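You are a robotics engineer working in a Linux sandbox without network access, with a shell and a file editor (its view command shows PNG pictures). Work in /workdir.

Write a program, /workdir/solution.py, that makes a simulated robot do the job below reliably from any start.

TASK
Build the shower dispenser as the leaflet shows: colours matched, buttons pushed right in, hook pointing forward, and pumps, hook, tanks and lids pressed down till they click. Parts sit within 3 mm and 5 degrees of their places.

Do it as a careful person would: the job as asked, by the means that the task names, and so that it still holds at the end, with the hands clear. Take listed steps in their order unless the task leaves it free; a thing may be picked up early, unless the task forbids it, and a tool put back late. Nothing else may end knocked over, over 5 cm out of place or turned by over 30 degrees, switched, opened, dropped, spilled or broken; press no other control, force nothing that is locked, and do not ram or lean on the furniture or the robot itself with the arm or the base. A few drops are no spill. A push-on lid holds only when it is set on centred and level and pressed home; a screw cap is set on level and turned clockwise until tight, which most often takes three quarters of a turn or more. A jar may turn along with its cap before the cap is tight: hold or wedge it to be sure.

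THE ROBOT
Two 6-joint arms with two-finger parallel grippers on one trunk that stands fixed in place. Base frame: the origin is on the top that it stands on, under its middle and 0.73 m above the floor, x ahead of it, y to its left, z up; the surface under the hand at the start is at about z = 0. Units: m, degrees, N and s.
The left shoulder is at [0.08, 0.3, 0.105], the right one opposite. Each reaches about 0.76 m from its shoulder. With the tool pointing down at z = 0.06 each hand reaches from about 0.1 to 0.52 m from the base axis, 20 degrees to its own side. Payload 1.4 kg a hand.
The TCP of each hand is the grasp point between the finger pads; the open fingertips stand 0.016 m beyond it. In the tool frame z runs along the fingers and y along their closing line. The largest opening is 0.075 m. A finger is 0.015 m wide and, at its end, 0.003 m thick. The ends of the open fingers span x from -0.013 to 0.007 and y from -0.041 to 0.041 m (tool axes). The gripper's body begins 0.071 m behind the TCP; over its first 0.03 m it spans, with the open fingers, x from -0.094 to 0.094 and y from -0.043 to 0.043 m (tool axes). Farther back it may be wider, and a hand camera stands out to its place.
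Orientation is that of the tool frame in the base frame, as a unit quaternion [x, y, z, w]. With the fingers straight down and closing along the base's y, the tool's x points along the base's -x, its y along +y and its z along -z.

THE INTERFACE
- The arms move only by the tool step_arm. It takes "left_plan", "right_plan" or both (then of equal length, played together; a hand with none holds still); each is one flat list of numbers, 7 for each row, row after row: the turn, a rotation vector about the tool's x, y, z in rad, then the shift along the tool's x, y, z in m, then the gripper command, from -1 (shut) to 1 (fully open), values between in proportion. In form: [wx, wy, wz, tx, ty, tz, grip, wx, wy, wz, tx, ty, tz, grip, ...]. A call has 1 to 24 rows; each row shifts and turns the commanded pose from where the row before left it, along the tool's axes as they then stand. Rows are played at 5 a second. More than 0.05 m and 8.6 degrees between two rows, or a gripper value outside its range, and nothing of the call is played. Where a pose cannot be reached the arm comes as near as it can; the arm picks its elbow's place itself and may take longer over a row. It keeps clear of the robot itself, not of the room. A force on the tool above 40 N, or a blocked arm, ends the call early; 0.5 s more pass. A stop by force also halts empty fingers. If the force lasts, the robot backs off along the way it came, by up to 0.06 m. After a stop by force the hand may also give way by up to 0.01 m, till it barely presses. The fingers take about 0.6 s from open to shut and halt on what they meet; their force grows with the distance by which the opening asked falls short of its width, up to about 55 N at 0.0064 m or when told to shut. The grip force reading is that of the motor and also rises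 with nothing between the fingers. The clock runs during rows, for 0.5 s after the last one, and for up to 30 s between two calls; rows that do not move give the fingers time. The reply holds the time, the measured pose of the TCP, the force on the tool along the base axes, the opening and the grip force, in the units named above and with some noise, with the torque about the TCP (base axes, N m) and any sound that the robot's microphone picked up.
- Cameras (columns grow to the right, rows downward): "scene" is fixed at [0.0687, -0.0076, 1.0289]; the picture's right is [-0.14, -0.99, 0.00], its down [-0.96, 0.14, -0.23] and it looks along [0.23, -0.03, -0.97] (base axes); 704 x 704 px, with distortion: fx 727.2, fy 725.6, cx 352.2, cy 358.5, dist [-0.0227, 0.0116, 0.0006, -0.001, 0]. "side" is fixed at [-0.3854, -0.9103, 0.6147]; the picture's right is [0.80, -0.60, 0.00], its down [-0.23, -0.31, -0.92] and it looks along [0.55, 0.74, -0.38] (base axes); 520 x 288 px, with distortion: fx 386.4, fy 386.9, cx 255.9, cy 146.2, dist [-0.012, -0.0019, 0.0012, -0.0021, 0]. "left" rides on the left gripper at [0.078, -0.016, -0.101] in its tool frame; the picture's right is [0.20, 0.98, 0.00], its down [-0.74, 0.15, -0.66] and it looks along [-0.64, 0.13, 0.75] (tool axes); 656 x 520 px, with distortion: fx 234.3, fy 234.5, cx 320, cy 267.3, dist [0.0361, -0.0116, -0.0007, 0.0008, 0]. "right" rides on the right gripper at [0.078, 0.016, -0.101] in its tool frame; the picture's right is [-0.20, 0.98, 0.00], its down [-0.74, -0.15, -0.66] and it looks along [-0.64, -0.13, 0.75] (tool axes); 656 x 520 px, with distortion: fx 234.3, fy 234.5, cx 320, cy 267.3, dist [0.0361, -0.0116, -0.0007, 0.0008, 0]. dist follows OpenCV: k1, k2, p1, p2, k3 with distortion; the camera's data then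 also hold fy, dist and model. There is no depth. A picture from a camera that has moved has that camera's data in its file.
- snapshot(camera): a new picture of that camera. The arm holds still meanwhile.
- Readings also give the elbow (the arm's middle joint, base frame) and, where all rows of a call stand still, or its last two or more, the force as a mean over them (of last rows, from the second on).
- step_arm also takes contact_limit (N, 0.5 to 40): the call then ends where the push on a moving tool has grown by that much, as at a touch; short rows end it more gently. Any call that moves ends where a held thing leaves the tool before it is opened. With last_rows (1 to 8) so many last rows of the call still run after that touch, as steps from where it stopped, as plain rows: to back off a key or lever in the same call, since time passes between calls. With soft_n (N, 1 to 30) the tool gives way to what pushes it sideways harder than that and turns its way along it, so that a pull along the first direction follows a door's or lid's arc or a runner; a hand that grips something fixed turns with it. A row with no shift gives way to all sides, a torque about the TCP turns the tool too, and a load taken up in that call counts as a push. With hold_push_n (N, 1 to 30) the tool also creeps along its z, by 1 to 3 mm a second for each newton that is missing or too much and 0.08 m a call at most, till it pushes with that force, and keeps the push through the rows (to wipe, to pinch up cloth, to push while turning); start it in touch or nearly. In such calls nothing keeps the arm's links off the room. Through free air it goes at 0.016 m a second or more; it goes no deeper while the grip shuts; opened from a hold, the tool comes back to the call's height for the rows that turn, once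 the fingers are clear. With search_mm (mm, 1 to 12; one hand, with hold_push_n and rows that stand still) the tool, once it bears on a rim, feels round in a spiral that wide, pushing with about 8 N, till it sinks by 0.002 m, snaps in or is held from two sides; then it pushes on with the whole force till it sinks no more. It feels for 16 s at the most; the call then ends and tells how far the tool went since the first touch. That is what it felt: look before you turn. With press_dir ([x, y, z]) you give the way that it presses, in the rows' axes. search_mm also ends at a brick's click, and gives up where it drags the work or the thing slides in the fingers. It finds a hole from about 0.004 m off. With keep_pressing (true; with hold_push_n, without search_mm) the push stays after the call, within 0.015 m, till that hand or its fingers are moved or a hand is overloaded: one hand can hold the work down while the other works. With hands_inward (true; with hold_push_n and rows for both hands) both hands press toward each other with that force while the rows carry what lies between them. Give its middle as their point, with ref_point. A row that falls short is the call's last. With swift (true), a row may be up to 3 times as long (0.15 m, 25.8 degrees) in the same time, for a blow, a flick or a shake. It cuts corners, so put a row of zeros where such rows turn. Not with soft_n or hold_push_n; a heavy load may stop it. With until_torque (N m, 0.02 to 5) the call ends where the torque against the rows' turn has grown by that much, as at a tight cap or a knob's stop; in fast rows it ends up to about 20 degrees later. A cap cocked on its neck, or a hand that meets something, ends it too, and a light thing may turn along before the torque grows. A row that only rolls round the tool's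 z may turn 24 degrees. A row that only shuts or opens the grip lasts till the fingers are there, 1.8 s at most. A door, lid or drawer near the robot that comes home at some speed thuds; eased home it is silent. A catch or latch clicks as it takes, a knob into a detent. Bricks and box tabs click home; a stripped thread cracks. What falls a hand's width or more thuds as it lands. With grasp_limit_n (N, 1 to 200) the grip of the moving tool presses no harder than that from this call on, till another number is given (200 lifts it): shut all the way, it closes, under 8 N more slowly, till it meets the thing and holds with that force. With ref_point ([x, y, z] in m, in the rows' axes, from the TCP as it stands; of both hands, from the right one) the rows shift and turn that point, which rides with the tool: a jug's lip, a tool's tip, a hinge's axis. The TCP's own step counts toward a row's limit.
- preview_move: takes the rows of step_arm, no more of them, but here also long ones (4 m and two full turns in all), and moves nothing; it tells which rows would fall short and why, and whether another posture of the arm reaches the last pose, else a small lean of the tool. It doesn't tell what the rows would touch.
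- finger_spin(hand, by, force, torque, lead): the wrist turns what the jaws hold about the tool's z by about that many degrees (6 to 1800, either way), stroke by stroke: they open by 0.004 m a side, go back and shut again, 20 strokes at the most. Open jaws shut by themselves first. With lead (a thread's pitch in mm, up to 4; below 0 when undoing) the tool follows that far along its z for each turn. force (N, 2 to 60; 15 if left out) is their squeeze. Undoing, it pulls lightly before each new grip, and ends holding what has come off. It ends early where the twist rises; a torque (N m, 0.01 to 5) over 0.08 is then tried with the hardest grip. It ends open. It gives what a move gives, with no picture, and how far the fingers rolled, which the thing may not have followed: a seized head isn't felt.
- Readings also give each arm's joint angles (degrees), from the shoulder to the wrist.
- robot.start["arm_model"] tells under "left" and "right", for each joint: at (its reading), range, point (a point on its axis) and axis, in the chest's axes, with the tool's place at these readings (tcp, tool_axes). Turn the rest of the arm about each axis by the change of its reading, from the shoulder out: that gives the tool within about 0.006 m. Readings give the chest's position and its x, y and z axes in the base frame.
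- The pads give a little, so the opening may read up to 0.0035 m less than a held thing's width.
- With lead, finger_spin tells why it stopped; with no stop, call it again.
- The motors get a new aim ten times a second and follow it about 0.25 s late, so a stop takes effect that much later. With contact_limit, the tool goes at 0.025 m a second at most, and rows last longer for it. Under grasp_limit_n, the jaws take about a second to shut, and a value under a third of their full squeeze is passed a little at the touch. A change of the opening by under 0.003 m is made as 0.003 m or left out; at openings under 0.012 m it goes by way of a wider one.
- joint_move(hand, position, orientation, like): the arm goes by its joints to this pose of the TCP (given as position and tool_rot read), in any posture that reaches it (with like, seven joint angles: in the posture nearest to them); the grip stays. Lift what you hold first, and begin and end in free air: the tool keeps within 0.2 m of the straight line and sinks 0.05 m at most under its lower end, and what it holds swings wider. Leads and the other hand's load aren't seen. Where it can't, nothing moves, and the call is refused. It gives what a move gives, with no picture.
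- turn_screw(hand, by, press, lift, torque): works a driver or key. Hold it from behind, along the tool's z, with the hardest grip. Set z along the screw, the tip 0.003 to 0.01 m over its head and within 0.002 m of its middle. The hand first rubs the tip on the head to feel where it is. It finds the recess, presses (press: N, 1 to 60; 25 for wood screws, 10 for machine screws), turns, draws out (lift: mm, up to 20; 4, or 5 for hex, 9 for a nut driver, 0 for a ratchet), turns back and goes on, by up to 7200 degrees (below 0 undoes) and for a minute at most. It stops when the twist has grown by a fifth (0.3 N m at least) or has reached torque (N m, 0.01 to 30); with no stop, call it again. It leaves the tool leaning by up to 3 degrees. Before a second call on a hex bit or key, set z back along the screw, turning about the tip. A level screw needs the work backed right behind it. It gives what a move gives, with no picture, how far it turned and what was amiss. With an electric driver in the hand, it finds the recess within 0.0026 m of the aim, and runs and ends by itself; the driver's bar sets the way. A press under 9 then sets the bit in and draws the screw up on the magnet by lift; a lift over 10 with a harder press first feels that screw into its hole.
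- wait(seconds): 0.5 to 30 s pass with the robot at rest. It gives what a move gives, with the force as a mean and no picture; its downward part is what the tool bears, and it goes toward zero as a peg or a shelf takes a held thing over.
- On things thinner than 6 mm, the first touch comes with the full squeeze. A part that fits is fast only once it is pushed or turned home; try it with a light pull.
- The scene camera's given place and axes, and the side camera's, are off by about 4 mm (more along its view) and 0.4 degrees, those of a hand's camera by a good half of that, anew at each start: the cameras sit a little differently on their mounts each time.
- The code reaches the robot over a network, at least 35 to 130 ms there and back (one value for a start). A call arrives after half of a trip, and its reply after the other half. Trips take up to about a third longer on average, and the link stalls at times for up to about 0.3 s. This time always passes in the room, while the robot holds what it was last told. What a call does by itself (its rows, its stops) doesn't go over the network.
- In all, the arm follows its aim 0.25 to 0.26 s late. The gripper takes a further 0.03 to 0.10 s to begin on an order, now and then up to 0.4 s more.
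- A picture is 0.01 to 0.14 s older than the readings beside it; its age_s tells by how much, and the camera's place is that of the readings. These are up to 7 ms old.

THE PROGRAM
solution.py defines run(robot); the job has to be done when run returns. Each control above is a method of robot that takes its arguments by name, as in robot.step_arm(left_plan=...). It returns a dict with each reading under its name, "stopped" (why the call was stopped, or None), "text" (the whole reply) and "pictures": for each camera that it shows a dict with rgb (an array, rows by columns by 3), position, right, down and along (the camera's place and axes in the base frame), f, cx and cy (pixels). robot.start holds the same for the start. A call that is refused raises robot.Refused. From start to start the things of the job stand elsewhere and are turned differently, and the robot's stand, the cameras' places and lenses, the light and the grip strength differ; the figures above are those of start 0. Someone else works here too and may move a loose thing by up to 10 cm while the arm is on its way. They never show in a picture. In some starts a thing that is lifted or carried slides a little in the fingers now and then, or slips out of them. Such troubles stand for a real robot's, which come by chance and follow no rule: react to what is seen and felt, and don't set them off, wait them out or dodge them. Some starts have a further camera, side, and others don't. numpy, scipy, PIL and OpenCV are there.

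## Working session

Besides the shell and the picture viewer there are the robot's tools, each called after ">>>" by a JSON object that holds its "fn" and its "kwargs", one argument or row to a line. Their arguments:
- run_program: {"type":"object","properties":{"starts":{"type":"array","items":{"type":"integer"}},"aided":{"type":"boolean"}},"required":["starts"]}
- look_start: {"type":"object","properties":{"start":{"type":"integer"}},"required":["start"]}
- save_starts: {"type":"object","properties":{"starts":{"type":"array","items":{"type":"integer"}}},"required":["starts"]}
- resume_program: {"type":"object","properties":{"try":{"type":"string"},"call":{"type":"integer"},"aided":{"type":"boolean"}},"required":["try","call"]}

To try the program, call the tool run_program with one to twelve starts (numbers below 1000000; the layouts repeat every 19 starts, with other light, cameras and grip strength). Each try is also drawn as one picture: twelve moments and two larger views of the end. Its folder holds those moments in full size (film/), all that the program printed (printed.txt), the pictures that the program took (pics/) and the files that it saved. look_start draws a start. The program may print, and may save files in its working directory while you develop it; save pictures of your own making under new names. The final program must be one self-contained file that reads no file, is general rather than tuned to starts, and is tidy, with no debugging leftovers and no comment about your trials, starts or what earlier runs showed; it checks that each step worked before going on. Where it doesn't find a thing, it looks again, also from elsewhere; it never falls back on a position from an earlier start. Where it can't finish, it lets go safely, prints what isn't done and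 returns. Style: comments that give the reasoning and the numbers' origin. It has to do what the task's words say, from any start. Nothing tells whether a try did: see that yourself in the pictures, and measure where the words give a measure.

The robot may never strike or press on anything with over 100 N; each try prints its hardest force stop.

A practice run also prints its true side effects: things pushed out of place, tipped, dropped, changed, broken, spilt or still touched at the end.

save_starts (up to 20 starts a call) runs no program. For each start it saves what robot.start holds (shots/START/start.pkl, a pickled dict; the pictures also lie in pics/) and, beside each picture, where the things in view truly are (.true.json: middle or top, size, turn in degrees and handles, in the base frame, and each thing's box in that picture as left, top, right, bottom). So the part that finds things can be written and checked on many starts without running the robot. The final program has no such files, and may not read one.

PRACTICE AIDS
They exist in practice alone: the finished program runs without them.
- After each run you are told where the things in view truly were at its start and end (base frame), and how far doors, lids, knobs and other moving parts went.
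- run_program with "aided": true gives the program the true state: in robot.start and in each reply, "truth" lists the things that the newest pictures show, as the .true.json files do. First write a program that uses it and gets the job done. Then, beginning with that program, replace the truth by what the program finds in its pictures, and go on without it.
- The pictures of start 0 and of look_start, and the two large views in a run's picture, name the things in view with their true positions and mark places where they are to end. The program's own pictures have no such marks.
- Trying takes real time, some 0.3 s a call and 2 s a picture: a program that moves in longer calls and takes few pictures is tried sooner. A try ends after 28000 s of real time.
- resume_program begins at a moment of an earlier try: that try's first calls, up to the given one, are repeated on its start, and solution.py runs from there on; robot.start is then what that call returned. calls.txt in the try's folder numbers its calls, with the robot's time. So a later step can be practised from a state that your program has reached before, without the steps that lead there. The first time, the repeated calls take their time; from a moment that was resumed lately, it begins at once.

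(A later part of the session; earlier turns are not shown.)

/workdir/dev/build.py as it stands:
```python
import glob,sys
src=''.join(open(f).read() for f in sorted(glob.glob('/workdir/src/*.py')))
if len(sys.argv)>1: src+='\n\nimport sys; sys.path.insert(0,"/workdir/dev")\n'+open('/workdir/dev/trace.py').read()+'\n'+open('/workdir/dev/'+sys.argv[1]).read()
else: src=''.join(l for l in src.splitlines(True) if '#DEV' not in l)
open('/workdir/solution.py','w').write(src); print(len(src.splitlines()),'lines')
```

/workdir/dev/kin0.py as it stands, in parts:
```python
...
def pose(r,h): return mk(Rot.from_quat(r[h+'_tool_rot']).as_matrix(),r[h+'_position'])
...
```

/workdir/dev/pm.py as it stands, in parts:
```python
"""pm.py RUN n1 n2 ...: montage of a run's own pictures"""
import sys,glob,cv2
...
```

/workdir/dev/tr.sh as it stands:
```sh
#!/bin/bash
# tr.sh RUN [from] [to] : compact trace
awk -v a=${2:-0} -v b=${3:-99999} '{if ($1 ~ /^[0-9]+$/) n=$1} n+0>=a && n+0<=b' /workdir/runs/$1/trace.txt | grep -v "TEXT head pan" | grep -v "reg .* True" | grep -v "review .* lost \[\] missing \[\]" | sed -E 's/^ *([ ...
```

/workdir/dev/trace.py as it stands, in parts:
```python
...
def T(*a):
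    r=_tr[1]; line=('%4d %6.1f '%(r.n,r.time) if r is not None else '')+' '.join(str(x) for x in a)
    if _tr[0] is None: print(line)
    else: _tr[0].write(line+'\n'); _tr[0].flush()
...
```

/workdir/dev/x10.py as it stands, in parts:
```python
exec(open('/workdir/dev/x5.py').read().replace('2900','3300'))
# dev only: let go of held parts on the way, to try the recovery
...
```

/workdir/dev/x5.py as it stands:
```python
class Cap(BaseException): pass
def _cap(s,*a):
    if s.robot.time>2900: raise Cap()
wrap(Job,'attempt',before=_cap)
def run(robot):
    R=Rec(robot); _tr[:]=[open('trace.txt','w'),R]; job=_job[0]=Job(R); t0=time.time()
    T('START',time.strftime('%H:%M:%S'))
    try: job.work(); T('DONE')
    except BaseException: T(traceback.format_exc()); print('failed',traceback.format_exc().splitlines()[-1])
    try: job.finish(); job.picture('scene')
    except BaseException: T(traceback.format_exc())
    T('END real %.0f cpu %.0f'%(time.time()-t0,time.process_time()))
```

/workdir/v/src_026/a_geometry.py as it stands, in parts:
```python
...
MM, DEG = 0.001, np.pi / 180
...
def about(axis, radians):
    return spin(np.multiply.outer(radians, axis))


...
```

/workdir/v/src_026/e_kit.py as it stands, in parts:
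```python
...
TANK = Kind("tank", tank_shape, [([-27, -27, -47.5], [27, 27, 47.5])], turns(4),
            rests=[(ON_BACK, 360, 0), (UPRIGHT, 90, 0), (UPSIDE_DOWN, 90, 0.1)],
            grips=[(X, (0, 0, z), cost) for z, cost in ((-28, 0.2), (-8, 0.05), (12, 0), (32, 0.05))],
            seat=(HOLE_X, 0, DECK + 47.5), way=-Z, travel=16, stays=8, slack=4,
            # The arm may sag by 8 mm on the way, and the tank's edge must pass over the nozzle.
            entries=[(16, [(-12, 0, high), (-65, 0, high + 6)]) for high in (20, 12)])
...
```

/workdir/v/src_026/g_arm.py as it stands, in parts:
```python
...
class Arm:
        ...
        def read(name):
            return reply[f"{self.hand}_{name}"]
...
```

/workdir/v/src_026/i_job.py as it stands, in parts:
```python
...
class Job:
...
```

View /workdir/v/a.png

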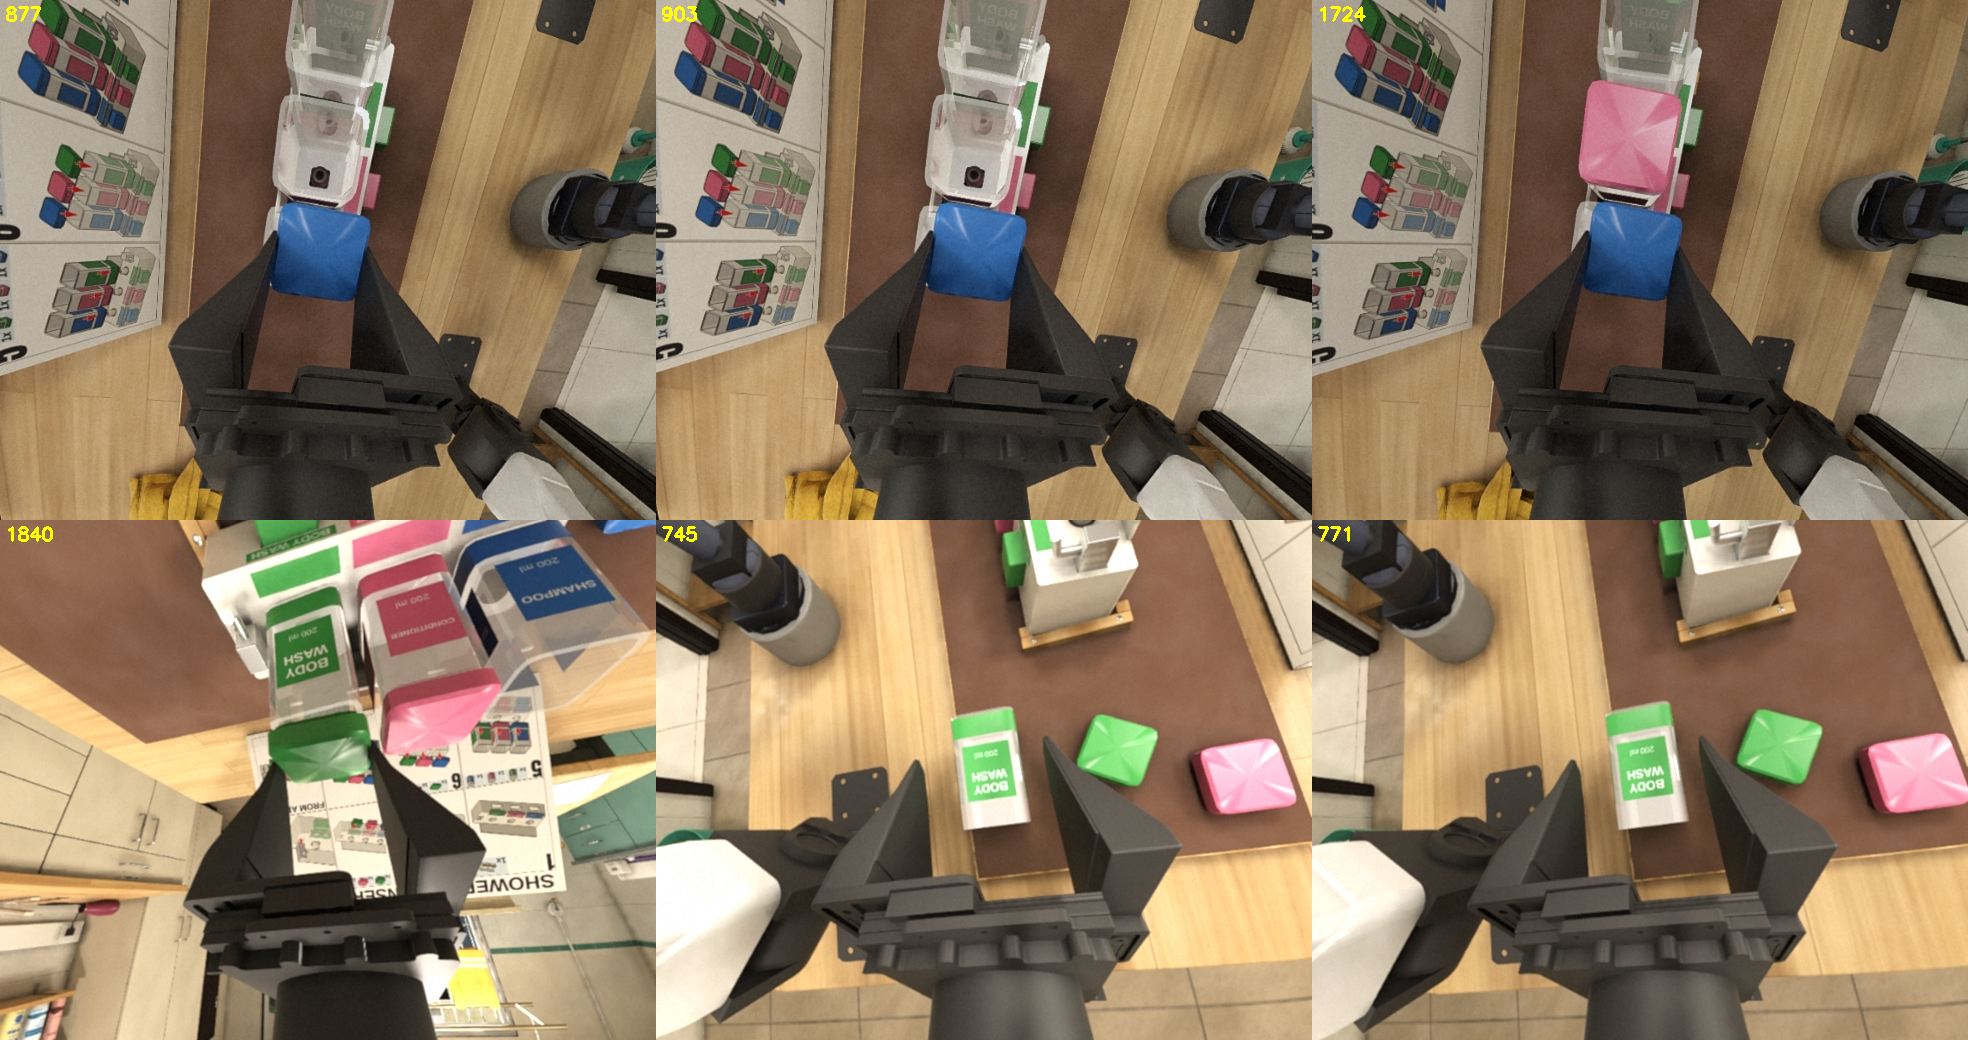

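```bash
cd /workdir/dev; python3 - <<'E'
import cv2
for s in (1009,1004): print(s,int(cv2.imread(f'../runs/026_start{s}/pics/000_scene.png').sum())%4)
E
cat > x11.py <<'E'
exec(open('/workdir/dev/x5.py').read().replace('2900','2400'))
# dev only: put tanks in askew
_skews=[4.3,-2.8,2.8,0,0,0,0,0,0,0,0,0,0,0,0,0,0,0,0,0]
def _insert(s,arm,st,_old=Job.insert):
    b=[t for t in s.robot.start['truth'] if t['name']=='blue push button']
    keep=b and any(abs(np.array(b[0]['centre'][:2])-c).max()<0.004 for c in ([0.274,-0.345],[0.187,-0.495]))
    if arm.part.kind is TANK and not keep and int(s.robot.start['pictures']['scene']['rgb'].sum())%3==0 and _skews:
        a=_skews.pop(0); T('SKEW',a); st.pose=st.pose@about(Z,a*DEG)
    return _old(s,arm,st)
Job.insert=_insert
E
python3 build.py x11.py
```

```text
1009 1
1004 3
2402 lines
```

>>> {"fn": "run_program", "kwargs": {
  "starts": [1009,1004,1012,1013,1014,1015,1016,1017,1018,1028,1023,1047],
  "aided": true
}}

```text
start 1009: the program ran to its end; ended at 1535 s after 662 calls; force stops 1, the hardest at 40 N; side effects: none; picture: runs/027_start1009/film.png
truly, at the start (base frame, m): blue push button middle [0.274, -0.345, 0.019], turned 6.0 degrees; pink push button middle [0.234, 0.187, 0.023], turned -90.0 degrees; green push button middle [0.237, 0.285, 0.023], turned -90.0 degrees; pump unit middle [0.293, 0.221, 0.024], turned -171.0 degrees; blue shampoo tank middle [0.432, -0.167, 0.039], turned -2.0 degrees; blue tank lid middle [0.322, 0.33, 0.021], turned -90.0 degrees; pump unit middle [0.333, 0.265, 0.024], turned -88.0 degrees; pink conditioner tank middle [0.448, 0.263, 0.039], turned -11.0 degrees; pink tank lid middle [0.412, -0.275, 0.021], turned -90.0 degrees; pump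 unit middle [0.426, -0.351, 0.017], turned -142.0 degrees; green body wash tank middle [0.412, 0.158, 0.039], turned -44.0 degrees; green tank lid middle [0.325, -0.235, 0.021], turned 149.0 degrees; flannel hook middle [0.254, -0.186, 0.02], turned -158.0 degrees; small yellow t-shirt middle [0.407, 0.529, 0.028], its own corners (two of the hem, then the upper outer ends) [[0.344, 0.547, 0.002], [0.373, 0.46, 0.002], [0.403, 0.433, 0.001], [0.363, 0.611, 0.001]], the middle of its top edge [0.507, 0.508, 0.002], 20% lying open; brown work board middle [0.322, 0.025, 0.01], turned -90.0 degrees; dispenser body middle [0.318, 0.012, 0.057], turned -90.0 degrees
truly, at the end (base frame, m): blue push button middle [0.281, 0.089, 0.037], turned 90.0 degrees; pink push button middle [0.281, 0.025, 0.037], turned -90.0 degrees; green push button middle [0.281, -0.039, 0.037], turned -90.0 degrees; pump unit middle [0.326, 0.089, 0.055], turned -156.0 degrees; blue shampoo tank middle [0.326, 0.089, 0.11], turned 89.0 degrees; blue tank lid middle [0.326, 0.089, 0.16], turned 89.0 degrees; pump unit middle [0.326, -0.039, 0.055], turned -168.0 degrees; pink conditioner tank middle [0.326, 0.025, 0.11], turned -90.0 degrees; pink tank lid middle [0.326, 0.025, 0.16], turned 0.0 degrees; pump unit middle [0.326, 0.025, 0.055], turned 147.0 degrees; green body wash tank middle [0.326, -0.039, 0.11], turned -90.0 degrees; green tank lid middle [0.326, -0.039, 0.16], turned 90.0 degrees; flannel hook middle [0.31, -0.085, 0.062], turned -90.0 degrees
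Setback: the right arm was stopped (stopped in row 5 (right hand): the held thing left the tool; the commanded pose is now the measured one).
Setback: the right arm was stopped (stopped in row 4 (right hand): the force on the tool passed its limit at 40 N (the readings are from after the stop); the commanded pose is now the measured one).
Setback: the left arm is held up.
All parts are in their places.

start 1004: the program ran to its end; ended at 1420 s after 641 calls; force stops 0; side effects: none; picture: runs/027_start1004/film.png
truly, at the start (base frame, m): blue push button middle [0.187, -0.495, 0.023], turned 79.0 degrees; pink push button middle [0.251, -0.036, 0.023], turned -161.0 degrees; green push button middle [0.237, 0.085, 0.023], turned -90.0 degrees; pump unit middle [0.404, -0.242, 0.024], turned 64.0 degrees; blue shampoo tank middle [0.45, -0.429, 0.039], turned 1.0 degrees; blue tank lid middle [0.295, 0.146, 0.021], turned 174.0 degrees; pump unit middle [0.409, -0.176, 0.024], turned 106.0 degrees; pink conditioner tank middle [0.356, 0.051, 0.039], turned -73.0 degrees; pink tank lid middle [0.436, -0.503, 0.021], turned -81.0 degrees; pump unit middle [0.324, -0.509, 0.024], turned 154.0 degrees; green body wash tank middle [0.445, -0.057, 0.04], turned -157.0 degrees; green tank lid middle [0.322, -0.45, 0.021], turned -90.0 degrees; flannel hook middle [0.256, -0.385, 0.02], turned -147.0 degrees; small yellow t-shirt middle [0.407, 0.329, 0.028], its own corners (two of the hem, then the upper outer ends) [[0.344, 0.347, 0.002], [0.373, 0.26, 0.002], [0.403, 0.233, 0.001], [0.363, 0.411, 0.001]], the middle of its top edge [0.507, 0.308, 0.002], 20% lying open; dispenser body middle [0.318, -0.188, 0.057], turned -90.0 degrees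; brown work board middle [0.322, -0.175, 0.01], turned -90.0 degrees
truly, at the end (base frame, m): blue push button middle [0.28, -0.111, 0.037], turned 90.0 degrees; pink push button middle [0.28, -0.175, 0.037], turned -90.0 degrees; green push button middle [0.28, -0.239, 0.037], turned -90.0 degrees; pump unit middle [0.325, -0.175, 0.055], turned 31.0 degrees; blue shampoo tank middle [0.325, -0.111, 0.11], turned 180.0 degrees; blue tank lid middle [0.325, -0.111, 0.16], turned -90.0 degrees; pump unit middle [0.325, -0.239, 0.055], turned 126.0 degrees; pink conditioner tank middle [0.325, -0.175, 0.11], turned -90.0 degrees; pink tank lid middle [0.325, -0.175, 0.16], turned -1.0 degrees; pump unit middle [0.325, -0.111, 0.055], turned 151.0 degrees; green body wash tank middle [0.325, -0.239, 0.11], turned 91.0 degrees; green tank lid middle [0.325, -0.239, 0.16], turned -89.0 degrees; flannel hook middle [0.31, -0.285, 0.062], turned -90.0 degrees
Setback: the fingers did not close on the pump.
Setback: the left arm was stopped (out of reach).
Setback: the right arm is held up.
All parts are in their places.

start 1012: the program ran to its end; ended at 1519 s after 674 calls; force stops 0; side effects: none; picture: runs/027_start1012/film.png
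truly, at the start (base frame, m): blue push button middle [0.186, -0.42, 0.023], turned -8.0 degrees; pink push button middle [0.227, 0.078, 0.023], turned 151.0 degrees; green push button middle [0.237, 0.185, 0.023], turned -90.0 degrees; pump unit middle [0.474, 0.017, 0.018], turned 42.0 degrees; blue shampoo tank middle [0.401, -0.286, 0.039], turned -94.0 degrees; blue tank lid middle [0.309, 0.22, 0.021], turned 88.0 degrees; pump unit middle [0.438, -0.135, 0.024], turned -129.0 degrees; pink conditioner tank middle [0.434, 0.187, 0.039], turned -82.0 degrees; pink tank lid middle [0.398, -0.418, 0.021], turned 116.0 degrees; pump unit middle [0.322, -0.265, 0.035], turned -90.0 degrees; green body wash tank middle [0.412, 0.105, 0.06], turned -90.0 degrees; green tank lid middle [0.322, -0.35, 0.021], turned -90.0 degrees; flannel hook middle [0.276, -0.257, 0.02], turned 73.0 degrees; small yellow t-shirt middle [0.407, 0.429, 0.028], its own corners (two of the hem, then the upper outer ends) [[0.344, 0.447, 0.002], [0.373, 0.36, 0.002], [0.403, 0.333, 0.001], [0.363, 0.511, 0.001]], the middle of its top edge [0.507, 0.408, 0.002], 20% lying open; dispenser body middle [0.318, -0.088, 0.057], turned -90.0 degrees; brown work board middle [0.322, -0.075, 0.01], turned -90.0 degrees
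truly, at the end (base frame, m): blue push button middle [0.28, -0.011, 0.037], turned -90.0 degrees; pink push button middle [0.28, -0.075, 0.037], turned 90.0 degrees; green push button middle [0.28, -0.139, 0.037], turned -90.0 degrees; blue shampoo tank middle [0.325, -0.011, 0.11], turned 179.0 degrees; blue tank lid middle [0.325, -0.011, 0.16], turned -1.0 degrees; pump unit middle [0.325, -0.011, 0.055], turned -152.0 degrees; pink conditioner tank middle [0.325, -0.075, 0.11], turned -90.0 degrees; pink tank lid middle [0.325, -0.075, 0.16], turned -89.0 degrees; pump unit middle [0.325, -0.139, 0.055], turned 62.0 degrees; green body wash tank middle [0.325, -0.139, 0.11], turned -90.0 degrees; green tank lid middle [0.325, -0.139, 0.16], turned 91.0 degrees; flannel hook middle [0.31, -0.186, 0.062], turned -90.0 degrees
All parts are in their places.

start 1013: the program ran to its end; ended at 1814 s after 815 calls; force stops 0; side effects: none; picture: runs/027_start1013/film.png
truly, at the start (base frame, m): blue push button middle [0.149, -0.266, 0.023], turned -117.0 degrees; pink push button middle [0.163, 0.201, 0.023], turned 29.0 degrees; green push button middle [0.163, 0.308, 0.023], turned -176.0 degrees; pump unit middle [0.355, -0.025, 0.024], turned -114.0 degrees; blue shampoo tank middle [0.321, -0.106, 0.039], turned 154.0 degrees; blue tank lid middle [0.238, 0.404, 0.021], turned 87.0 degrees; pump unit middle [0.273, 0.243, 0.024], turned 128.0 degrees; pink conditioner tank middle [0.344, 0.363, 0.039], turned 99.0 degrees; pink tank lid middle [0.359, -0.2, 0.021], turned 93.0 degrees; pump unit middle [0.285, -0.284, 0.024], turned -157.0 degrees; green body wash tank middle [0.356, 0.21, 0.039], turned -70.0 degrees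; green tank lid middle [0.272, -0.2, 0.021], turned -90.0 degrees; flannel hook middle [0.184, -0.115, 0.036], turned -90.0 degrees; dispenser leaflet middle [0.535, 0.166, 0.133], turned -90.0 degrees; brown work board middle [0.272, 0.075, 0.01], turned -90.0 degrees; dispenser body middle [0.268, 0.062, 0.057], turned -90.0 degrees
truly, at the end (base frame, m): blue push button middle [0.23, 0.139, 0.037], turned 90.0 degrees; pink push button middle [0.23, 0.075, 0.037], turned -90.0 degrees; green push button middle [0.23, 0.011, 0.037], turned -90.0 degrees; pump unit middle [0.275, 0.139, 0.055], turned -43.0 degrees; blue shampoo tank middle [0.275, 0.139, 0.11], turned 92.0 degrees; blue tank lid middle [0.275, 0.139, 0.16], turned -89.0 degrees; pump unit middle [0.275, 0.011, 0.055], turned 147.0 degrees; pink conditioner tank middle [0.275, 0.075, 0.11], turned 180.0 degrees; pink tank lid middle [0.275, 0.075, 0.16], turned 180.0 degrees; pump unit middle [0.275, 0.075, 0.055], turned -155.0 degrees; green body wash tank middle [0.275, 0.011, 0.11], turned -90.0 degrees; green tank lid middle [0.275, 0.011, 0.16], turned -179.0 degrees; flannel hook middle [0.26, -0.036, 0.062], turned -90.0 degrees; small yellow t-shirt middle [0.357, 0.579, 0.028], its own corners (two of the hem, then the upper outer ends) [[0.294, 0.597, 0.002], [0.323, 0.51, 0.002], [0.353, 0.483, 0.001], [0.313, 0.661, 0.001]], the middle of its top edge [0.457, 0.558, 0.002], 20% lying open
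Setback: the fingers did not close on the pump.
Setback: the right arm was stopped (out of reach).
Setback: the left arm was stopped (stopped in row 4 (left hand): the arm was blocked; the commanded pose is now the measured one).
Setback: the left arm was stopped (stopped in row 6 (left hand): the arm was blocked (forearm on something outside); the commanded pose is now the measured one).
Setback: the right arm is held up.
Setback: the hook has shifted in the fingers.
All parts are in their places.

start 1014: the program ran to its end; ended at 1563 s after 714 calls; force stops 0; side effects: none; picture: runs/027_start1014/film.png
truly, at the start (base frame, m): blue push button middle [0.218, -0.228, 0.023], turned 78.0 degrees; pink push button middle [0.224, 0.147, 0.023], turned 32.0 degrees; green push button middle [0.233, 0.264, 0.023], turned 169.0 degrees; pump unit middle [0.414, 0.294, 0.024], turned -14.0 degrees; blue shampoo tank middle [0.384, -0.152, 0.039], turned 161.0 degrees; blue tank lid middle [0.323, 0.344, 0.021], turned 140.0 degrees; pump unit middle [0.498, 0.352, 0.012], turned -127.0 degrees; pink conditioner tank middle [0.435, 0.224, 0.039], turned -68.0 degrees; pink tank lid middle [0.331, -0.238, 0.021], turned -111.0 degrees; pump unit middle [0.433, -0.291, 0.024], turned 158.0 degrees; green body wash tank middle [0.445, 0.142, 0.039], turned 118.0 degrees; green tank lid middle [0.296, -0.354, 0.016], turned -49.0 degrees; flannel hook middle [0.223, -0.16, 0.02], turned 35.0 degrees; small yellow t-shirt middle [0.407, 0.529, 0.028], its own corners (two of the hem, then the upper outer ends) [[0.344, 0.547, 0.002], [0.373, 0.46, 0.002], [0.403, 0.433, 0.001], [0.363, 0.611, 0.001]], the middle of its top edge [0.507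, 0.508, 0.002], 20% lying open; brown work board middle [0.322, 0.025, 0.01], turned -90.0 degrees; dispenser body middle [0.318, 0.012, 0.057], turned -90.0 degrees
truly, at the end (base frame, m): blue push button middle [0.28, 0.089, 0.037], turned -90.0 degrees; pink push button middle [0.28, 0.025, 0.037], turned 90.0 degrees; green push button middle [0.28, -0.038, 0.037], turned 90.0 degrees; pump unit middle [0.325, -0.039, 0.055], turned 172.0 degrees; blue shampoo tank middle [0.325, 0.089, 0.11], turned 90.0 degrees; blue tank lid middle [0.325, 0.089, 0.16], turned 90.0 degrees; pump unit middle [0.325, 0.025, 0.055], turned -58.0 degrees; pink conditioner tank middle [0.325, 0.025, 0.11], turned -180.0 degrees; pink tank lid middle [0.325, 0.025, 0.16], turned -90.0 degrees; pump unit middle [0.325, 0.089, 0.055], turned -142.0 degrees; green body wash tank middle [0.325, -0.039, 0.11], turned -90.0 degrees; green tank lid middle [0.325, -0.039, 0.16], turned 91.0 degrees; flannel hook middle [0.31, -0.085, 0.062], turned -90.0 degrees
All parts are in their places.

start 1015: the program ran to its end; ended at 2075 s after 1042 calls; force stops 0; side effects: none; picture: runs/027_start1015/film.png
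truly, at the start (base frame, m): blue push button middle [0.241, -0.373, 0.023], turned -62.0 degrees; pink push button middle [0.251, 0.079, 0.023], turned 75.0 degrees; green push button middle [0.237, 0.185, 0.023], turned -90.0 degrees; pump unit middle [0.55, 0.166, 0.012], turned 18.0 degrees; blue shampoo tank middle [0.341, -0.27, 0.039], turned -41.0 degrees; blue tank lid middle [0.312, 0.252, 0.021], turned -91.0 degrees; pump unit middle [0.453, 0.226, 0.024], turned 145.0 degrees; pink conditioner tank middle [0.387, 0.177, 0.039], turned -179.0 degrees; pink tank lid middle [0.383, -0.446, 0.017], turned 10.0 degrees; pump unit middle [0.432, -0.21, 0.024], turned 143.0 degrees; green body wash tank middle [0.406, 0.059, 0.039], turned -82.0 degrees; green tank lid middle [0.322, -0.35, 0.021], turned -90.0 degrees; flannel hook middle [0.215, -0.238, 0.02], turned -96.0 degrees; small yellow t-shirt middle [0.407, 0.429, 0.028], its own corners (two of the hem, then the upper outer ends) [[0.344, 0.447, 0.002], [0.373, 0.36, 0.002], [0.403, 0.333, 0.001], [0.363, 0.511, 0.001]], the middle of its top edge [0.507, 0.408, 0.002], 20% lying open; dispenser body middle [0.318, -0.088, 0.057], turned -90.0 degrees; brown work board middle [0.322, -0.075, 0.01], turned -90.0 degrees
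truly, at the end (base frame, m): blue push button middle [0.281, -0.011, 0.037], turned 90.0 degrees; pink push button middle [0.281, -0.074, 0.037], turned 90.0 degrees; green push button middle [0.281, -0.138, 0.037], turned -90.0 degrees; pump unit middle [0.326, -0.01, 0.055], turned -153.0 degrees; blue shampoo tank middle [0.326, -0.01, 0.11], turned 93.0 degrees; blue tank lid middle [0.326, -0.01, 0.16], turned -177.0 degrees; pump unit middle [0.326, -0.138, 0.055], turned 137.0 degrees; pink conditioner tank middle [0.326, -0.074, 0.11], turned 178.0 degrees; pink tank lid middle [0.326, -0.074, 0.16], turned 178.0 degrees; pump unit middle [0.326, -0.074, 0.055], turned 134.0 degrees; green body wash tank middle [0.326, -0.138, 0.11], turned -179.0 degrees; green tank lid middle [0.326, -0.138, 0.16], turned -89.0 degrees; flannel hook middle [0.31, -0.185, 0.062], turned -91.0 degrees
Setback: the right arm is held up.
Setback: the pink tank has shifted in the fingers.
Setback: the left arm is held up.
Setback: the green tank does not go into its seat.
Setback: the pink lid does not go into its seat.
All parts are in their places.

start 1016: the program ran to its end; ended at 1570 s after 678 calls; force stops 0; side effects: none; picture: runs/027_start1016/film.png
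truly, at the start (base frame, m): blue push button middle [0.173, -0.226, 0.023], turned 159.0 degrees; pink push button middle [0.221, 0.253, 0.023], turned 29.0 degrees; green push button middle [0.172, 0.327, 0.023], turned 121.0 degrees; pump unit middle [0.34, 0.186, 0.024], turned -88.0 degrees; blue shampoo tank middle [0.381, -0.113, 0.039], turned 2.0 degrees; blue tank lid middle [0.272, 0.38, 0.021], turned -90.0 degrees; pump unit middle [0.436, 0.32, 0.012], turned -43.0 degrees; pink conditioner tank middle [0.362, 0.355, 0.06], turned -90.0 degrees; pink tank lid middle [0.37, -0.281, 0.021], turned -18.0 degrees; pump unit middle [0.307, -0.115, 0.024], turned 52.0 degrees; green body wash tank middle [0.288, 0.308, 0.039], turned 173.0 degrees; green tank lid middle [0.265, -0.255, 0.021], turned -5.0 degrees; flannel hook middle [0.19, -0.091, 0.02], turned -38.0 degrees; dispenser leaflet middle [0.545, 0.074, 0.133], turned -89.0 degrees; brown work board middle [0.272, 0.075, 0.01], turned -90.0 degrees; dispenser body middle [0.268, 0.062, 0.057], turned -90.0 degrees
truly, at the end (base frame, m): blue push button middle [0.23, 0.139, 0.037], turned -90.0 degrees; pink push button middle [0.23, 0.076, 0.037], turned -90.0 degrees; green push button middle [0.23, 0.011, 0.037], turned -90.0 degrees; pump unit middle [0.275, 0.075, 0.055], turned -165.0 degrees; blue shampoo tank middle [0.275, 0.139, 0.11], turned 90.0 degrees; blue tank lid middle [0.275, 0.139, 0.16], turned 90.0 degrees; pump unit middle [0.275, 0.011, 0.055], turned 171.0 degrees; pink conditioner tank middle [0.275, 0.075, 0.11], turned 180.0 degrees; pink tank lid middle [0.275, 0.075, 0.16], turned 90.0 degrees; pump unit middle [0.275, 0.139, 0.055], turned -156.0 degrees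; green body wash tank middle [0.275, 0.011, 0.11], turned -89.0 degrees; green tank lid middle [0.275, 0.011, 0.16], turned -89.0 degrees; flannel hook middle [0.26, -0.035, 0.062], turned -90.0 degrees; small yellow t-shirt middle [0.357, 0.579, 0.028], its own corners (two of the hem, then the upper outer ends) [[0.294, 0.597, 0.002], [0.323, 0.51, 0.002], [0.353, 0.483, 0.001], [0.313, 0.661, 0.001]], the middle of its top edge [0.457, 0.558, 0.002], 20% lying open
Setback: there is no way to take the pump.
All parts are in their places.

start 1017: the program ran to its end; ended at 1466 s after 660 calls; force stops 0; side effects: none; picture: runs/027_start1017/film.png
truly, at the start (base frame, m): blue push button middle [0.198, -0.425, 0.023], turned 169.0 degrees; pink push button middle [0.237, 0.105, 0.023], turned -90.0 degrees; green push button middle [0.224, 0.166, 0.023], turned -161.0 degrees; pump unit middle [0.293, 0.158, 0.024], turned 110.0 degrees; blue shampoo tank middle [0.431, -0.262, 0.039], turned -57.0 degrees; blue tank lid middle [0.322, 0.23, 0.021], turned -90.0 degrees; pump unit middle [0.424, -0.125, 0.024], turned 118.0 degrees; pink conditioner tank middle [0.426, 0.151, 0.039], turned 2.0 degrees; pink tank lid middle [0.445, -0.407, 0.021], turned 92.0 degrees; pump unit middle [0.353, -0.338, 0.024], turned -155.0 degrees; green body wash tank middle [0.413, 0.069, 0.039], turned 64.0 degrees; green tank lid middle [0.316, -0.439, 0.02], turned -115.0 degrees; flannel hook middle [0.256, -0.341, 0.02], turned -102.0 degrees; small yellow t-shirt middle [0.407, 0.429, 0.028], its own corners (two of the hem, then the upper outer ends) [[0.344, 0.447, 0.002], [0.373, 0.36, 0.002], [0.403, 0.333, 0.001], [0.363, 0.511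, 0.001]], the middle of its top edge [0.507, 0.408, 0.002], 20% lying open; dispenser body middle [0.318, -0.088, 0.057], turned -90.0 degrees; brown work board middle [0.322, -0.075, 0.01], turned -90.0 degrees
truly, at the end (base frame, m): blue push button middle [0.28, -0.011, 0.037], turned -90.0 degrees; pink push button middle [0.28, -0.075, 0.037], turned -90.0 degrees; green push button middle [0.28, -0.139, 0.037], turned 90.0 degrees; pump unit middle [0.325, -0.011, 0.055], turned 159.0 degrees; blue shampoo tank middle [0.325, -0.011, 0.11], turned 90.0 degrees; blue tank lid middle [0.325, -0.011, 0.16], turned -90.0 degrees; pump unit middle [0.325, -0.075, 0.055], turned 159.0 degrees; pink conditioner tank middle [0.325, -0.075, 0.11], turned -180.0 degrees; pink tank lid middle [0.325, -0.075, 0.16], turned -89.0 degrees; pump unit middle [0.325, -0.139, 0.055], turned 126.0 degrees; green body wash tank middle [0.325, -0.139, 0.11], turned 90.0 degrees; green tank lid middle [0.325, -0.139, 0.16], turned 89.0 degrees; flannel hook middle [0.309, -0.186, 0.062], turned -90.0 degrees
All parts are in their places.

start 1018: the program ran to its end; ended at 1533 s after 640 calls; force stops 0; side effects: none; picture: runs/027_start1018/film.png
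truly, at the start (base frame, m): blue push button middle [0.164, -0.175, 0.023], turned -57.0 degrees; pink push button middle [0.157, 0.204, 0.023], turned 168.0 degrees; green push button middle [0.146, 0.36, 0.023], turned 170.0 degrees; pump unit middle [0.332, 0.011, 0.024], turned -76.0 degrees; blue shampoo tank middle [0.332, -0.11, 0.039], turned 9.0 degrees; blue tank lid middle [0.272, 0.38, 0.021], turned -90.0 degrees; pump unit middle [0.452, 0.314, 0.012], turned 19.0 degrees; pink conditioner tank middle [0.357, 0.322, 0.039], turned 141.0 degrees; pink tank lid middle [0.332, -0.279, 0.021], turned -6.0 degrees; pump unit middle [0.478, -0.211, 0.012], turned 54.0 degrees; green body wash tank middle [0.366, 0.216, 0.039], turned -96.0 degrees; green tank lid middle [0.272, -0.2, 0.021], turned -90.0 degrees; flannel hook middle [0.184, -0.115, 0.036], turned -90.0 degrees; dispenser leaflet middle [0.542, 0.061, 0.133], turned -92.0 degrees; dispenser body middle [0.268, 0.062, 0.057], turned -90.0 degrees; brown work board middle [0.272, 0.075, 0.01], turned -90.0 degrees
truly, at the end (base frame, m): blue push button middle [0.23, 0.139, 0.037], turned 90.0 degrees; pink push button middle [0.23, 0.075, 0.037], turned 90.0 degrees; green push button middle [0.229, 0.012, 0.037], turned -90.0 degrees; pump unit middle [0.275, 0.075, 0.055], turned 27.0 degrees; blue shampoo tank middle [0.275, 0.139, 0.11], turned 89.0 degrees; blue tank lid middle [0.275, 0.139, 0.16], turned 89.0 degrees; pump unit middle [0.275, 0.139, 0.055], turned -173.0 degrees; pink conditioner tank middle [0.275, 0.075, 0.11], turned -179.0 degrees; pink tank lid middle [0.275, 0.075, 0.16], turned -89.0 degrees; pump unit middle [0.275, 0.011, 0.055], turned -176.0 degrees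; green body wash tank middle [0.275, 0.011, 0.11], turned -90.0 degrees; green tank lid middle [0.275, 0.011, 0.16], turned -90.0 degrees; flannel hook middle [0.259, -0.035, 0.062], turned -90.0 degrees; small yellow t-shirt middle [0.357, 0.579, 0.028], its own corners (two of the hem, then the upper outer ends) [[0.294, 0.597, 0.002], [0.323, 0.51, 0.002], [0.353, 0.483, 0.001], [0.313, 0.661, 0.001]], the middle of its top edge [0.457, 0.558, 0.002], 20% lying open
All parts are in their places.

start 1028: the program ran to its end; ended at 1430 s after 647 calls; force stops 0; side effects: none; picture: runs/027_start1028/film.png
truly, at the start (base frame, m): blue push button middle [0.274, -0.345, 0.019], turned 6.0 degrees; pink push button middle [0.234, 0.187, 0.023], turned -90.0 degrees; green push button middle [0.237, 0.285, 0.023], turned -90.0 degrees; pump unit middle [0.293, 0.221, 0.024], turned -171.0 degrees; blue shampoo tank middle [0.432, -0.167, 0.039], turned -2.0 degrees; blue tank lid middle [0.322, 0.33, 0.021], turned -90.0 degrees; pump unit middle [0.333, 0.265, 0.024], turned -88.0 degrees; pink conditioner tank middle [0.448, 0.263, 0.039], turned -11.0 degrees; pink tank lid middle [0.412, -0.275, 0.021], turned -90.0 degrees; pump unit middle [0.426, -0.351, 0.017], turned -142.0 degrees; green body wash tank middle [0.412, 0.158, 0.039], turned -44.0 degrees; green tank lid middle [0.325, -0.235, 0.021], turned 149.0 degrees; flannel hook middle [0.254, -0.186, 0.02], turned -158.0 degrees; small yellow t-shirt middle [0.407, 0.529, 0.028], its own corners (two of the hem, then the upper outer ends) [[0.344, 0.547, 0.002], [0.373, 0.46, 0.002], [0.403, 0.433, 0.001], [0.363, 0.611, 0.001]], the middle of its top edge [0.507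, 0.508, 0.002], 20% lying open; brown work board middle [0.322, 0.025, 0.01], turned -90.0 degrees; dispenser body middle [0.318, 0.012, 0.057], turned -90.0 degrees
truly, at the end (base frame, m): blue push button middle [0.28, 0.089, 0.037], turned 90.0 degrees; pink push button middle [0.28, 0.025, 0.037], turned -90.0 degrees; green push button middle [0.28, -0.038, 0.037], turned -90.0 degrees; pump unit middle [0.325, -0.039, 0.055], turned -171.0 degrees; blue shampoo tank middle [0.325, 0.089, 0.11], turned 89.0 degrees; blue tank lid middle [0.325, 0.089, 0.16], turned 90.0 degrees; pump unit middle [0.325, 0.089, 0.055], turned -169.0 degrees; pink conditioner tank middle [0.325, 0.025, 0.11], turned -90.0 degrees; pink tank lid middle [0.325, 0.025, 0.16], turned 1.0 degrees; pump unit middle [0.325, 0.025, 0.055], turned 156.0 degrees; green body wash tank middle [0.325, -0.039, 0.11], turned -90.0 degrees; green tank lid middle [0.325, -0.039, 0.16], turned 91.0 degrees; flannel hook middle [0.309, -0.085, 0.062], turned -90.0 degrees
All parts are in their places.

start 1023: the program ran to its end; ended at 1484 s after 702 calls; force stops 0; side effects: none; picture: runs/027_start1023/film.png
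truly, at the start (base frame, m): blue push button middle [0.187, -0.495, 0.023], turned 79.0 degrees; pink push button middle [0.251, -0.036, 0.023], turned -161.0 degrees; green push button middle [0.237, 0.085, 0.023], turned -90.0 degrees; pump unit middle [0.404, -0.242, 0.024], turned 64.0 degrees; blue shampoo tank middle [0.45, -0.429, 0.039], turned 1.0 degrees; blue tank lid middle [0.295, 0.146, 0.021], turned 174.0 degrees; pump unit middle [0.409, -0.176, 0.024], turned 106.0 degrees; pink conditioner tank middle [0.356, 0.051, 0.039], turned -73.0 degrees; pink tank lid middle [0.436, -0.503, 0.021], turned -81.0 degrees; pump unit middle [0.324, -0.509, 0.024], turned 154.0 degrees; green body wash tank middle [0.445, -0.057, 0.04], turned -157.0 degrees; green tank lid middle [0.322, -0.45, 0.021], turned -90.0 degrees; flannel hook middle [0.256, -0.385, 0.02], turned -147.0 degrees; small yellow t-shirt middle [0.407, 0.329, 0.028], its own corners (two of the hem, then the upper outer ends) [[0.344, 0.347, 0.002], [0.373, 0.26, 0.002], [0.403, 0.233, 0.001], [0.363, 0.411, 0.001]], the middle of its top edge [0.507, 0.308, 0.002], 20% lying open; dispenser body middle [0.318, -0.188, 0.057], turned -90.0 degrees; brown work board middle [0.322, -0.175, 0.01], turned -90.0 degrees
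truly, at the end (base frame, m): blue push button middle [0.28, -0.112, 0.037], turned 90.0 degrees; pink push button middle [0.28, -0.175, 0.037], turned -90.0 degrees; green push button middle [0.28, -0.239, 0.037], turned -90.0 degrees; pump unit middle [0.325, -0.175, 0.055], turned 149.0 degrees; blue shampoo tank middle [0.325, -0.111, 0.11], turned 90.0 degrees; blue tank lid middle [0.325, -0.111, 0.16], turned -89.0 degrees; pump unit middle [0.325, -0.239, 0.055], turned 128.0 degrees; pink conditioner tank middle [0.325, -0.175, 0.11], turned -89.0 degrees; pink tank lid middle [0.325, -0.175, 0.16], turned -89.0 degrees; pump unit middle [0.325, -0.111, 0.055], turned 150.0 degrees; green body wash tank middle [0.325, -0.239, 0.11], turned 91.0 degrees; green tank lid middle [0.325, -0.239, 0.16], turned -89.0 degrees; flannel hook middle [0.31, -0.286, 0.062], turned -89.0 degrees
All parts are in their places.

start 1047: the program ran to its end; ended at 1388 s after 602 calls; force stops 0; side effects: none; picture: runs/027_start1047/film.png
truly, at the start (base frame, m): blue push button middle [0.274, -0.345, 0.019], turned 6.0 degrees; pink push button middle [0.234, 0.187, 0.023], turned -90.0 degrees; green push button middle [0.237, 0.285, 0.023], turned -90.0 degrees; pump unit middle [0.293, 0.221, 0.024], turned -171.0 degrees; blue shampoo tank middle [0.432, -0.167, 0.039], turned -2.0 degrees; blue tank lid middle [0.322, 0.33, 0.021], turned -90.0 degrees; pump unit middle [0.333, 0.265, 0.024], turned -88.0 degrees; pink conditioner tank middle [0.448, 0.263, 0.039], turned -11.0 degrees; pink tank lid middle [0.412, -0.275, 0.021], turned -90.0 degrees; pump unit middle [0.426, -0.351, 0.017], turned -142.0 degrees; green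 body wash tank middle [0.412, 0.158, 0.039], turned -44.0 degrees; green tank lid middle [0.325, -0.235, 0.021], turned 149.0 degrees; flannel hook middle [0.254, -0.186, 0.02], turned -158.0 degrees; small yellow t-shirt middle [0.407, 0.529, 0.028], its own corners (two of the hem, then the upper outer ends) [[0.344, 0.547, 0.002], [0.373, 0.46, 0.002], [0.403, 0.433, 0.001], [0.363, 0.611, 0.001]], the middle of its top edge [0.507, 0.508, 0.002], 20% lying open; brown work board middle [0.322, 0.025, 0.01], turned -90.0 degrees; dispenser body middle [0.318, 0.012, 0.057], turned -90.0 degrees
truly, at the end (base frame, m): blue push button middle [0.28, 0.089, 0.037], turned 90.0 degrees; pink push button middle [0.28, 0.026, 0.037], turned -90.0 degrees; green push button middle [0.28, -0.038, 0.037], turned -90.0 degrees; pump unit middle [0.325, -0.039, 0.055], turned -174.0 degrees; blue shampoo tank middle [0.325, 0.089, 0.11], turned 90.0 degrees; blue tank lid middle [0.325, 0.089, 0.16], turned 90.0 degrees; pump unit middle [0.325, 0.089, 0.055], turned -160.0 degrees; pink conditioner tank middle [0.325, 0.025, 0.11], turned -90.0 degrees; pink tank lid middle [0.325, 0.025, 0.16], turned 0.0 degrees; pump unit middle [0.325, 0.025, 0.055], turned 118.0 degrees; green body wash tank middle [0.325, -0.039, 0.11], turned -90.0 degrees; green tank lid middle [0.325, -0.039, 0.16], turned 89.0 degrees; flannel hook middle [0.309, -0.085, 0.062], turned -90.0 degrees
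All parts are in their places.
```

```bash
cd /workdir/dev; for r in ../runs/027_*; do echo $r; grep "TROUBLE\|SKEW\|SHOVE" $r/trace.txt | cut -c1-130; done
```

```text
../runs/027_start1004
 120  293.5 TROUBLE the fingers did not close on the pump 
 229  530.1 TROUBLE the left arm was stopped (out of reach) 
 447 1017.5 TROUBLE the right arm is held up 
../runs/027_start1009
 409  982.1 TROUBLE the right arm was stopped (stopped in row 5 (right hand): the held thing left the tool; the commanded pose is 
 598 1402.4 TROUBLE the right arm was stopped (stopped in row 4 (right hand): the force on the tool passed its limit at 40 N (the 
 656 1518.9 TROUBLE the left arm is held up 
../runs/027_start1012
../runs/027_start1013
  97  252.8 TROUBLE the fingers did not close on the pump 
 287  684.3 TROUBLE the right arm was stopped (out of reach) 
 311  744.4 TROUBLE the left arm was stopped (stopped in row 4 (left hand): the arm was blocked; the commanded pose is now the mea
 322  774.1 TROUBLE the left arm was stopped (stopped in row 6 (left hand): the arm was blocked (forearm on something outside); th
 325  780.3 SHOVE green button [-104.  246.   23.] up[-0. -0.  1.] right [28.28 28.28  0.  ]
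 334  812.8 TROUBLE the right arm is held up 
 338  827.3 SHOVE green button [-104.  246.   23.] up[ 0. -0.  1.] left [10.35 38.64  0.  ]
 496 1123.8 TROUBLE the hook has shifted in the fingers 
 548 1238.9 SKEW 4.3
 586 1323.7 SKEW -2.8
 626 1417.7 SKEW 2.8
 682 1547.1 SKEW 0
../runs/027_start1014
../runs/027_start1015
 468  963.6 TROUBLE the right arm is held up 
 541 1126.4 SKEW 4.3
 549 1141.7 TROUBLE the pink tank has shifted in the fingers 
 570 1194.1 SKEW -2.8
 628 1331.1 SKEW 2.8
 662 1399.5 TROUBLE the left arm is held up 
 689 1465.8 SKEW 0
 775 1592.1 TROUBLE the green tank does not go into its seat 
 798 1648.0 SKEW 0
 969 1937.1 TROUBLE the pink lid does not go into its seat 
../runs/027_start1016
 139  347.8 TROUBLE there is no way to take the pump 
../runs/027_start1017
../runs/027_start1018
../runs/027_start1023
../runs/027_start1028
../runs/027_start1047
```

```bash
cd /workdir/dev; ./tr.sh 027_start1013 278 350 | cut -c1-250
```

```text
278 hand 0.83/15 [-0.08 -0.09 0.06 -0.32 0.06 0.45] gap 35.4
278 true [-42 77 37] tilt 3 yaw 91.0, est-true [-0.2 -0.6 -2.2]
278 sink True [-1.67 -0.59 -2.83]
279 fingers 43.0 -> 43.2 0.1
280 TEXT right hand out of reach, approached as far as the arm can: row 7 (row 7: the arm would meet the robot's body; short by 0.006 m and 0.0 degrees)
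283 glide [-0.12 -1.47 -2.99] F [-2.8 5.9 -0.1]
284 TEXT right hand out of reach, approached as far as the arm can: row 2 (row 2: the arm would meet the robot's body; short by 0.004 m and 0.0 degrees)
286 TEXT right hand out of reach, approached as far as the arm can: row 1 (row 1: the arm would meet the robot's body; short by 0.006 m and 0.0 degrees)
287 TROUBLE the right arm was stopped (out of reach) 
287 ADVANCE ['blue button', 'green button']
287 push blue button right cost 1.0 lean 55
290 measure -1.1 0.61/18 [-0.46 -0.55 0.32 1.11 -0.20 -0.32] true [-42 77 37] tilt 4 yaw 91.0, est-true [5.6 -0.2 0.3]
292 settle x2 1.1 [0.01 -0.21 -0.35 1.30 0.40 0.10]
293 glide [-0.27 -0.12 -0.35] F [-2.2 5.7 0.1]
294 bear 4 [0.23 -0.72 -1.12] F [-2.7 1.4 0.1] lag 2.0
295 bear 6 [0.93 -1.77 -1.36] F [-5.9 1 1.5] lag 3.2
297 glide [-0.41 -0.49 0.06] F [1.5 -6.8 -0.9]
297 ADVANCE ['blue button', 'green button']
297 push blue button right cost 1.0 lean 55
299 measure -2.4 0.65/22 [-0.40 -0.21 0.27 2.37 -0.17 -0.13] true [-37 77 37] tilt 0 yaw 90.0, est-true [1.9 -0.2 0.5]
299 HOME blue button true [-37 77 37] tilt 0 yaw 90.0, est-true [-0.5 0 0.6]
299 ADVANCE ['green button']
303 pick green button [-103 246 23] up[-0 -0 1] cost 12.2 left lean 40 w38 true [-105 246 23] tilt 0 yaw -176.0, est-true [1.7 -0.1 -0]
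303 unblock green button 12.2
303 pick green button [-103 246 23] up[-0 -0 1] cost 12.2 left lean 40 w38 true [-105 246 23] tilt 0 yaw -176.0, est-true [1.7 -0.1 -0]
303 pick green button [-103 246 23] up[-0 -0 1] cost 12.2 left lean 40 w38 true [-105 246 23] tilt 0 yaw -176.0, est-true [1.7 -0.1 -0]
303 pick green button [-103 246 23] up[-0 -0 1] cost 12.2 left lean 40 w38 true [-105 246 23] tilt 0 yaw -176.0, est-true [1.7 -0.1 -0]
303 pick green button [-103 246 23] up[-0 -0 1] cost 12.2 left lean 40 w38 true [-105 246 23] tilt 0 yaw -176.0, est-true [1.7 -0.1 -0]
306 pick green button [-104 246 23] up[-0 -0 1] cost 11.9 left lean 40 w38 true [-105 246 23] tilt 0 yaw -176.0, est-true [0.7 -0.3 -0.3]
307 settle x1 0.6 [-0.06 0.19 0.07 1.69 -0.12 -1.09]
308 TEXT the left forearm leant on something, up to 10 N | stopped in row 4 (left hand): the arm was blocked; the commanded pose is now the measured one
311 glide [-0.48 -0.26 -0.61] F [0.8 -0.2 -2.1]
311 TROUBLE the left arm was stopped (stopped in row 4 (left hand): the arm was blocked; the commanded pose is now the measured one) 
311 ADVANCE ['green button']
314 pick green button [-104 246 23] up[-0 -0 1] cost 14.5 left lean 40 w38 true [-105 246 23] tilt 0 yaw -176.0, est-true [0.7 -0.3 -0.3]
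314 unblock green button 14.5
314 pick green button [-104 246 23] up[-0 -0 1] cost 14.5 left lean 40 w38 true [-105 246 23] tilt 0 yaw -176.0, est-true [0.7 -0.3 -0.3]
314 pick green button [-104 246 23] up[-0 -0 1] cost 14.5 left lean 40 w38 true [-105 246 23] tilt 0 yaw -176.0, est-true [0.7 -0.3 -0.3]
314 pick green button [-104 246 23] up[-0 -0 1] cost 14.5 left lean 40 w38 true [-105 246 23] tilt 0 yaw -176.0, est-true [0.7 -0.3 -0.3]
314 pick green button [-104 246 23] up[-0 -0 1] cost 14.5 left lean 40 w38 true [-105 246 23] tilt 0 yaw -176.0, est-true [0.7 -0.3 -0.3]
317 pick green button [-104 246 23] up[-0 -0 1] cost 13.9 left lean 40 w38 true [-105 246 23] tilt 0 yaw -176.0, est-true [0.7 -0.2 -0.2]
318 settle x1 1.2 [-0.12 0.09 0.01 0.68 -0.44 0.94]
319 TEXT the left forearm leant on something, up to 21 N | stopped in row 6 (left hand): the arm was blocked (forearm on something outside); the commanded pose is now the measured one
320 TEXT the left forearm leant on something, up to 6 N
322 glide [-0.09 -0.5 -0.22] F [1.2 -0.8 -3.2]
322 TROUBLE the left arm was stopped (stopped in row 6 (left hand): the arm was blocked (forearm on something outside); the commanded pose is now the measured one) 
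322 ADVANCE ['green button']
325 pick green button [-104 246 23] up[-0 -0 1] cost 16.5 left lean 40 w38 true [-105 246 23] tilt 0 yaw -176.0, est-true [0.7 -0.2 -0.2]
325 unblock green button 16.5
325 pick green button [-104 246 23] up[-0 -0 1] cost 16.5 left lean 40 w38 true [-105 246 23] tilt 0 yaw -176.0, est-true [0.7 -0.2 -0.2]
325 pick green button [-104 246 23] up[-0 -0 1] cost 16.5 left lean 40 w38 true [-105 246 23] tilt 0 yaw -176.0, est-true [0.7 -0.2 -0.2]
325 pick green button [-104 246 23] up[-0 -0 1] cost 16.5 left lean 40 w38 true [-105 246 23] tilt 0 yaw -176.0, est-true [0.7 -0.2 -0.2]
325 SHOVE green button [-104 246 23] up[-0 -0 1] right [28.28 28.28 0]
330 glide [4.08 0.93 8.61] F [4.3 12.1 1.5]
331 glide [3.78 5.01 16.25] F [1.7 0.9 2.3]
334 glide [-1.37 -2.67 -8.24] F [0 0.2 -2.4]
334 TROUBLE the right arm is held up 
334 ADVANCE ['green button']
338 pick green button [-104 246 23] up[0 -0 1] cost 16.4 left lean 30 w38 true [-105 246 23] tilt 0 yaw -176.0, est-true [0.9 -0.1 -0]
338 unblock green button 16.4
338 pick green button [-104 246 23] up[0 -0 1] cost 16.4 left lean 30 w38 true [-105 246 23] tilt 0 yaw -176.0, est-true [0.9 -0.1 -0]
338 pick green button [-104 246 23] up[0 -0 1] cost 16.4 left lean 30 w38 true [-105 246 23] tilt 0 yaw -176.0, est-true [0.9 -0.1 -0]
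338 pick green button [-104 246 23] up[0 -0 1] cost 16.4 left lean 30 w38 true [-105 246 23] tilt 0 yaw -176.0, est-true [0.9 -0.1 -0]
338 SHOVE green button [-104 246 23] up[0 -0 1] left [10.35 38.64 0]
342 glide [-1.72 1.13 0.74] F [2.7 0 0.4]
343 glide [-0.83 0.5 0.08] F [0.7 -0.5 3.1]
344 glide [-1.69 -0.55 0.08] F [-3.5 -0.9 -0.2]
345 glide [-0.5 1.05 -0.79] F [1.6 1.7 -2.1]
345 ADVANCE ['green button']
348 pick green button [-105 283 23] up[-0 0 1] cost 6.7 left lean 20 w36 true [-106 283 23] tilt 0 yaw -178.0, est-true [1.2 -0.4 -0]
348 unblock green button 6.7
348 pick green button [-105 283 23] up[-0 0 1] cost 6.7 left lean 20 w36 true [-106 283 23] tilt 0 yaw -178.0, est-true [1.2 -0.4 -0]
348 pick green button [-105 283 23] up[-0 0 1] cost 6.7 left lean 20 w36 true [-106 283 23] tilt 0 yaw -178.0, est-true [1.2 -0.4 -0]
348 pick green button [-105 283 23] up[-0 0 1] cost 6.7 left lean 20 w36 true [-106 283 23] tilt 0 yaw -178.0, est-true [1.2 -0.4 -0]
348 pick green button [-105 283 23] up[-0 0 1] cost 6.7 left lean 20 w36 true [-106 283 23] tilt 0 yaw -178.0, est-true [1.2 -0.4 -0]
350 pick green button [-105 283 23] up[0 -0 1] cost 6.1 left lean 20 w36 true [-106 283 23] tilt 0 yaw -178.0, est-true [1.3 -0.4 -0.1]
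```

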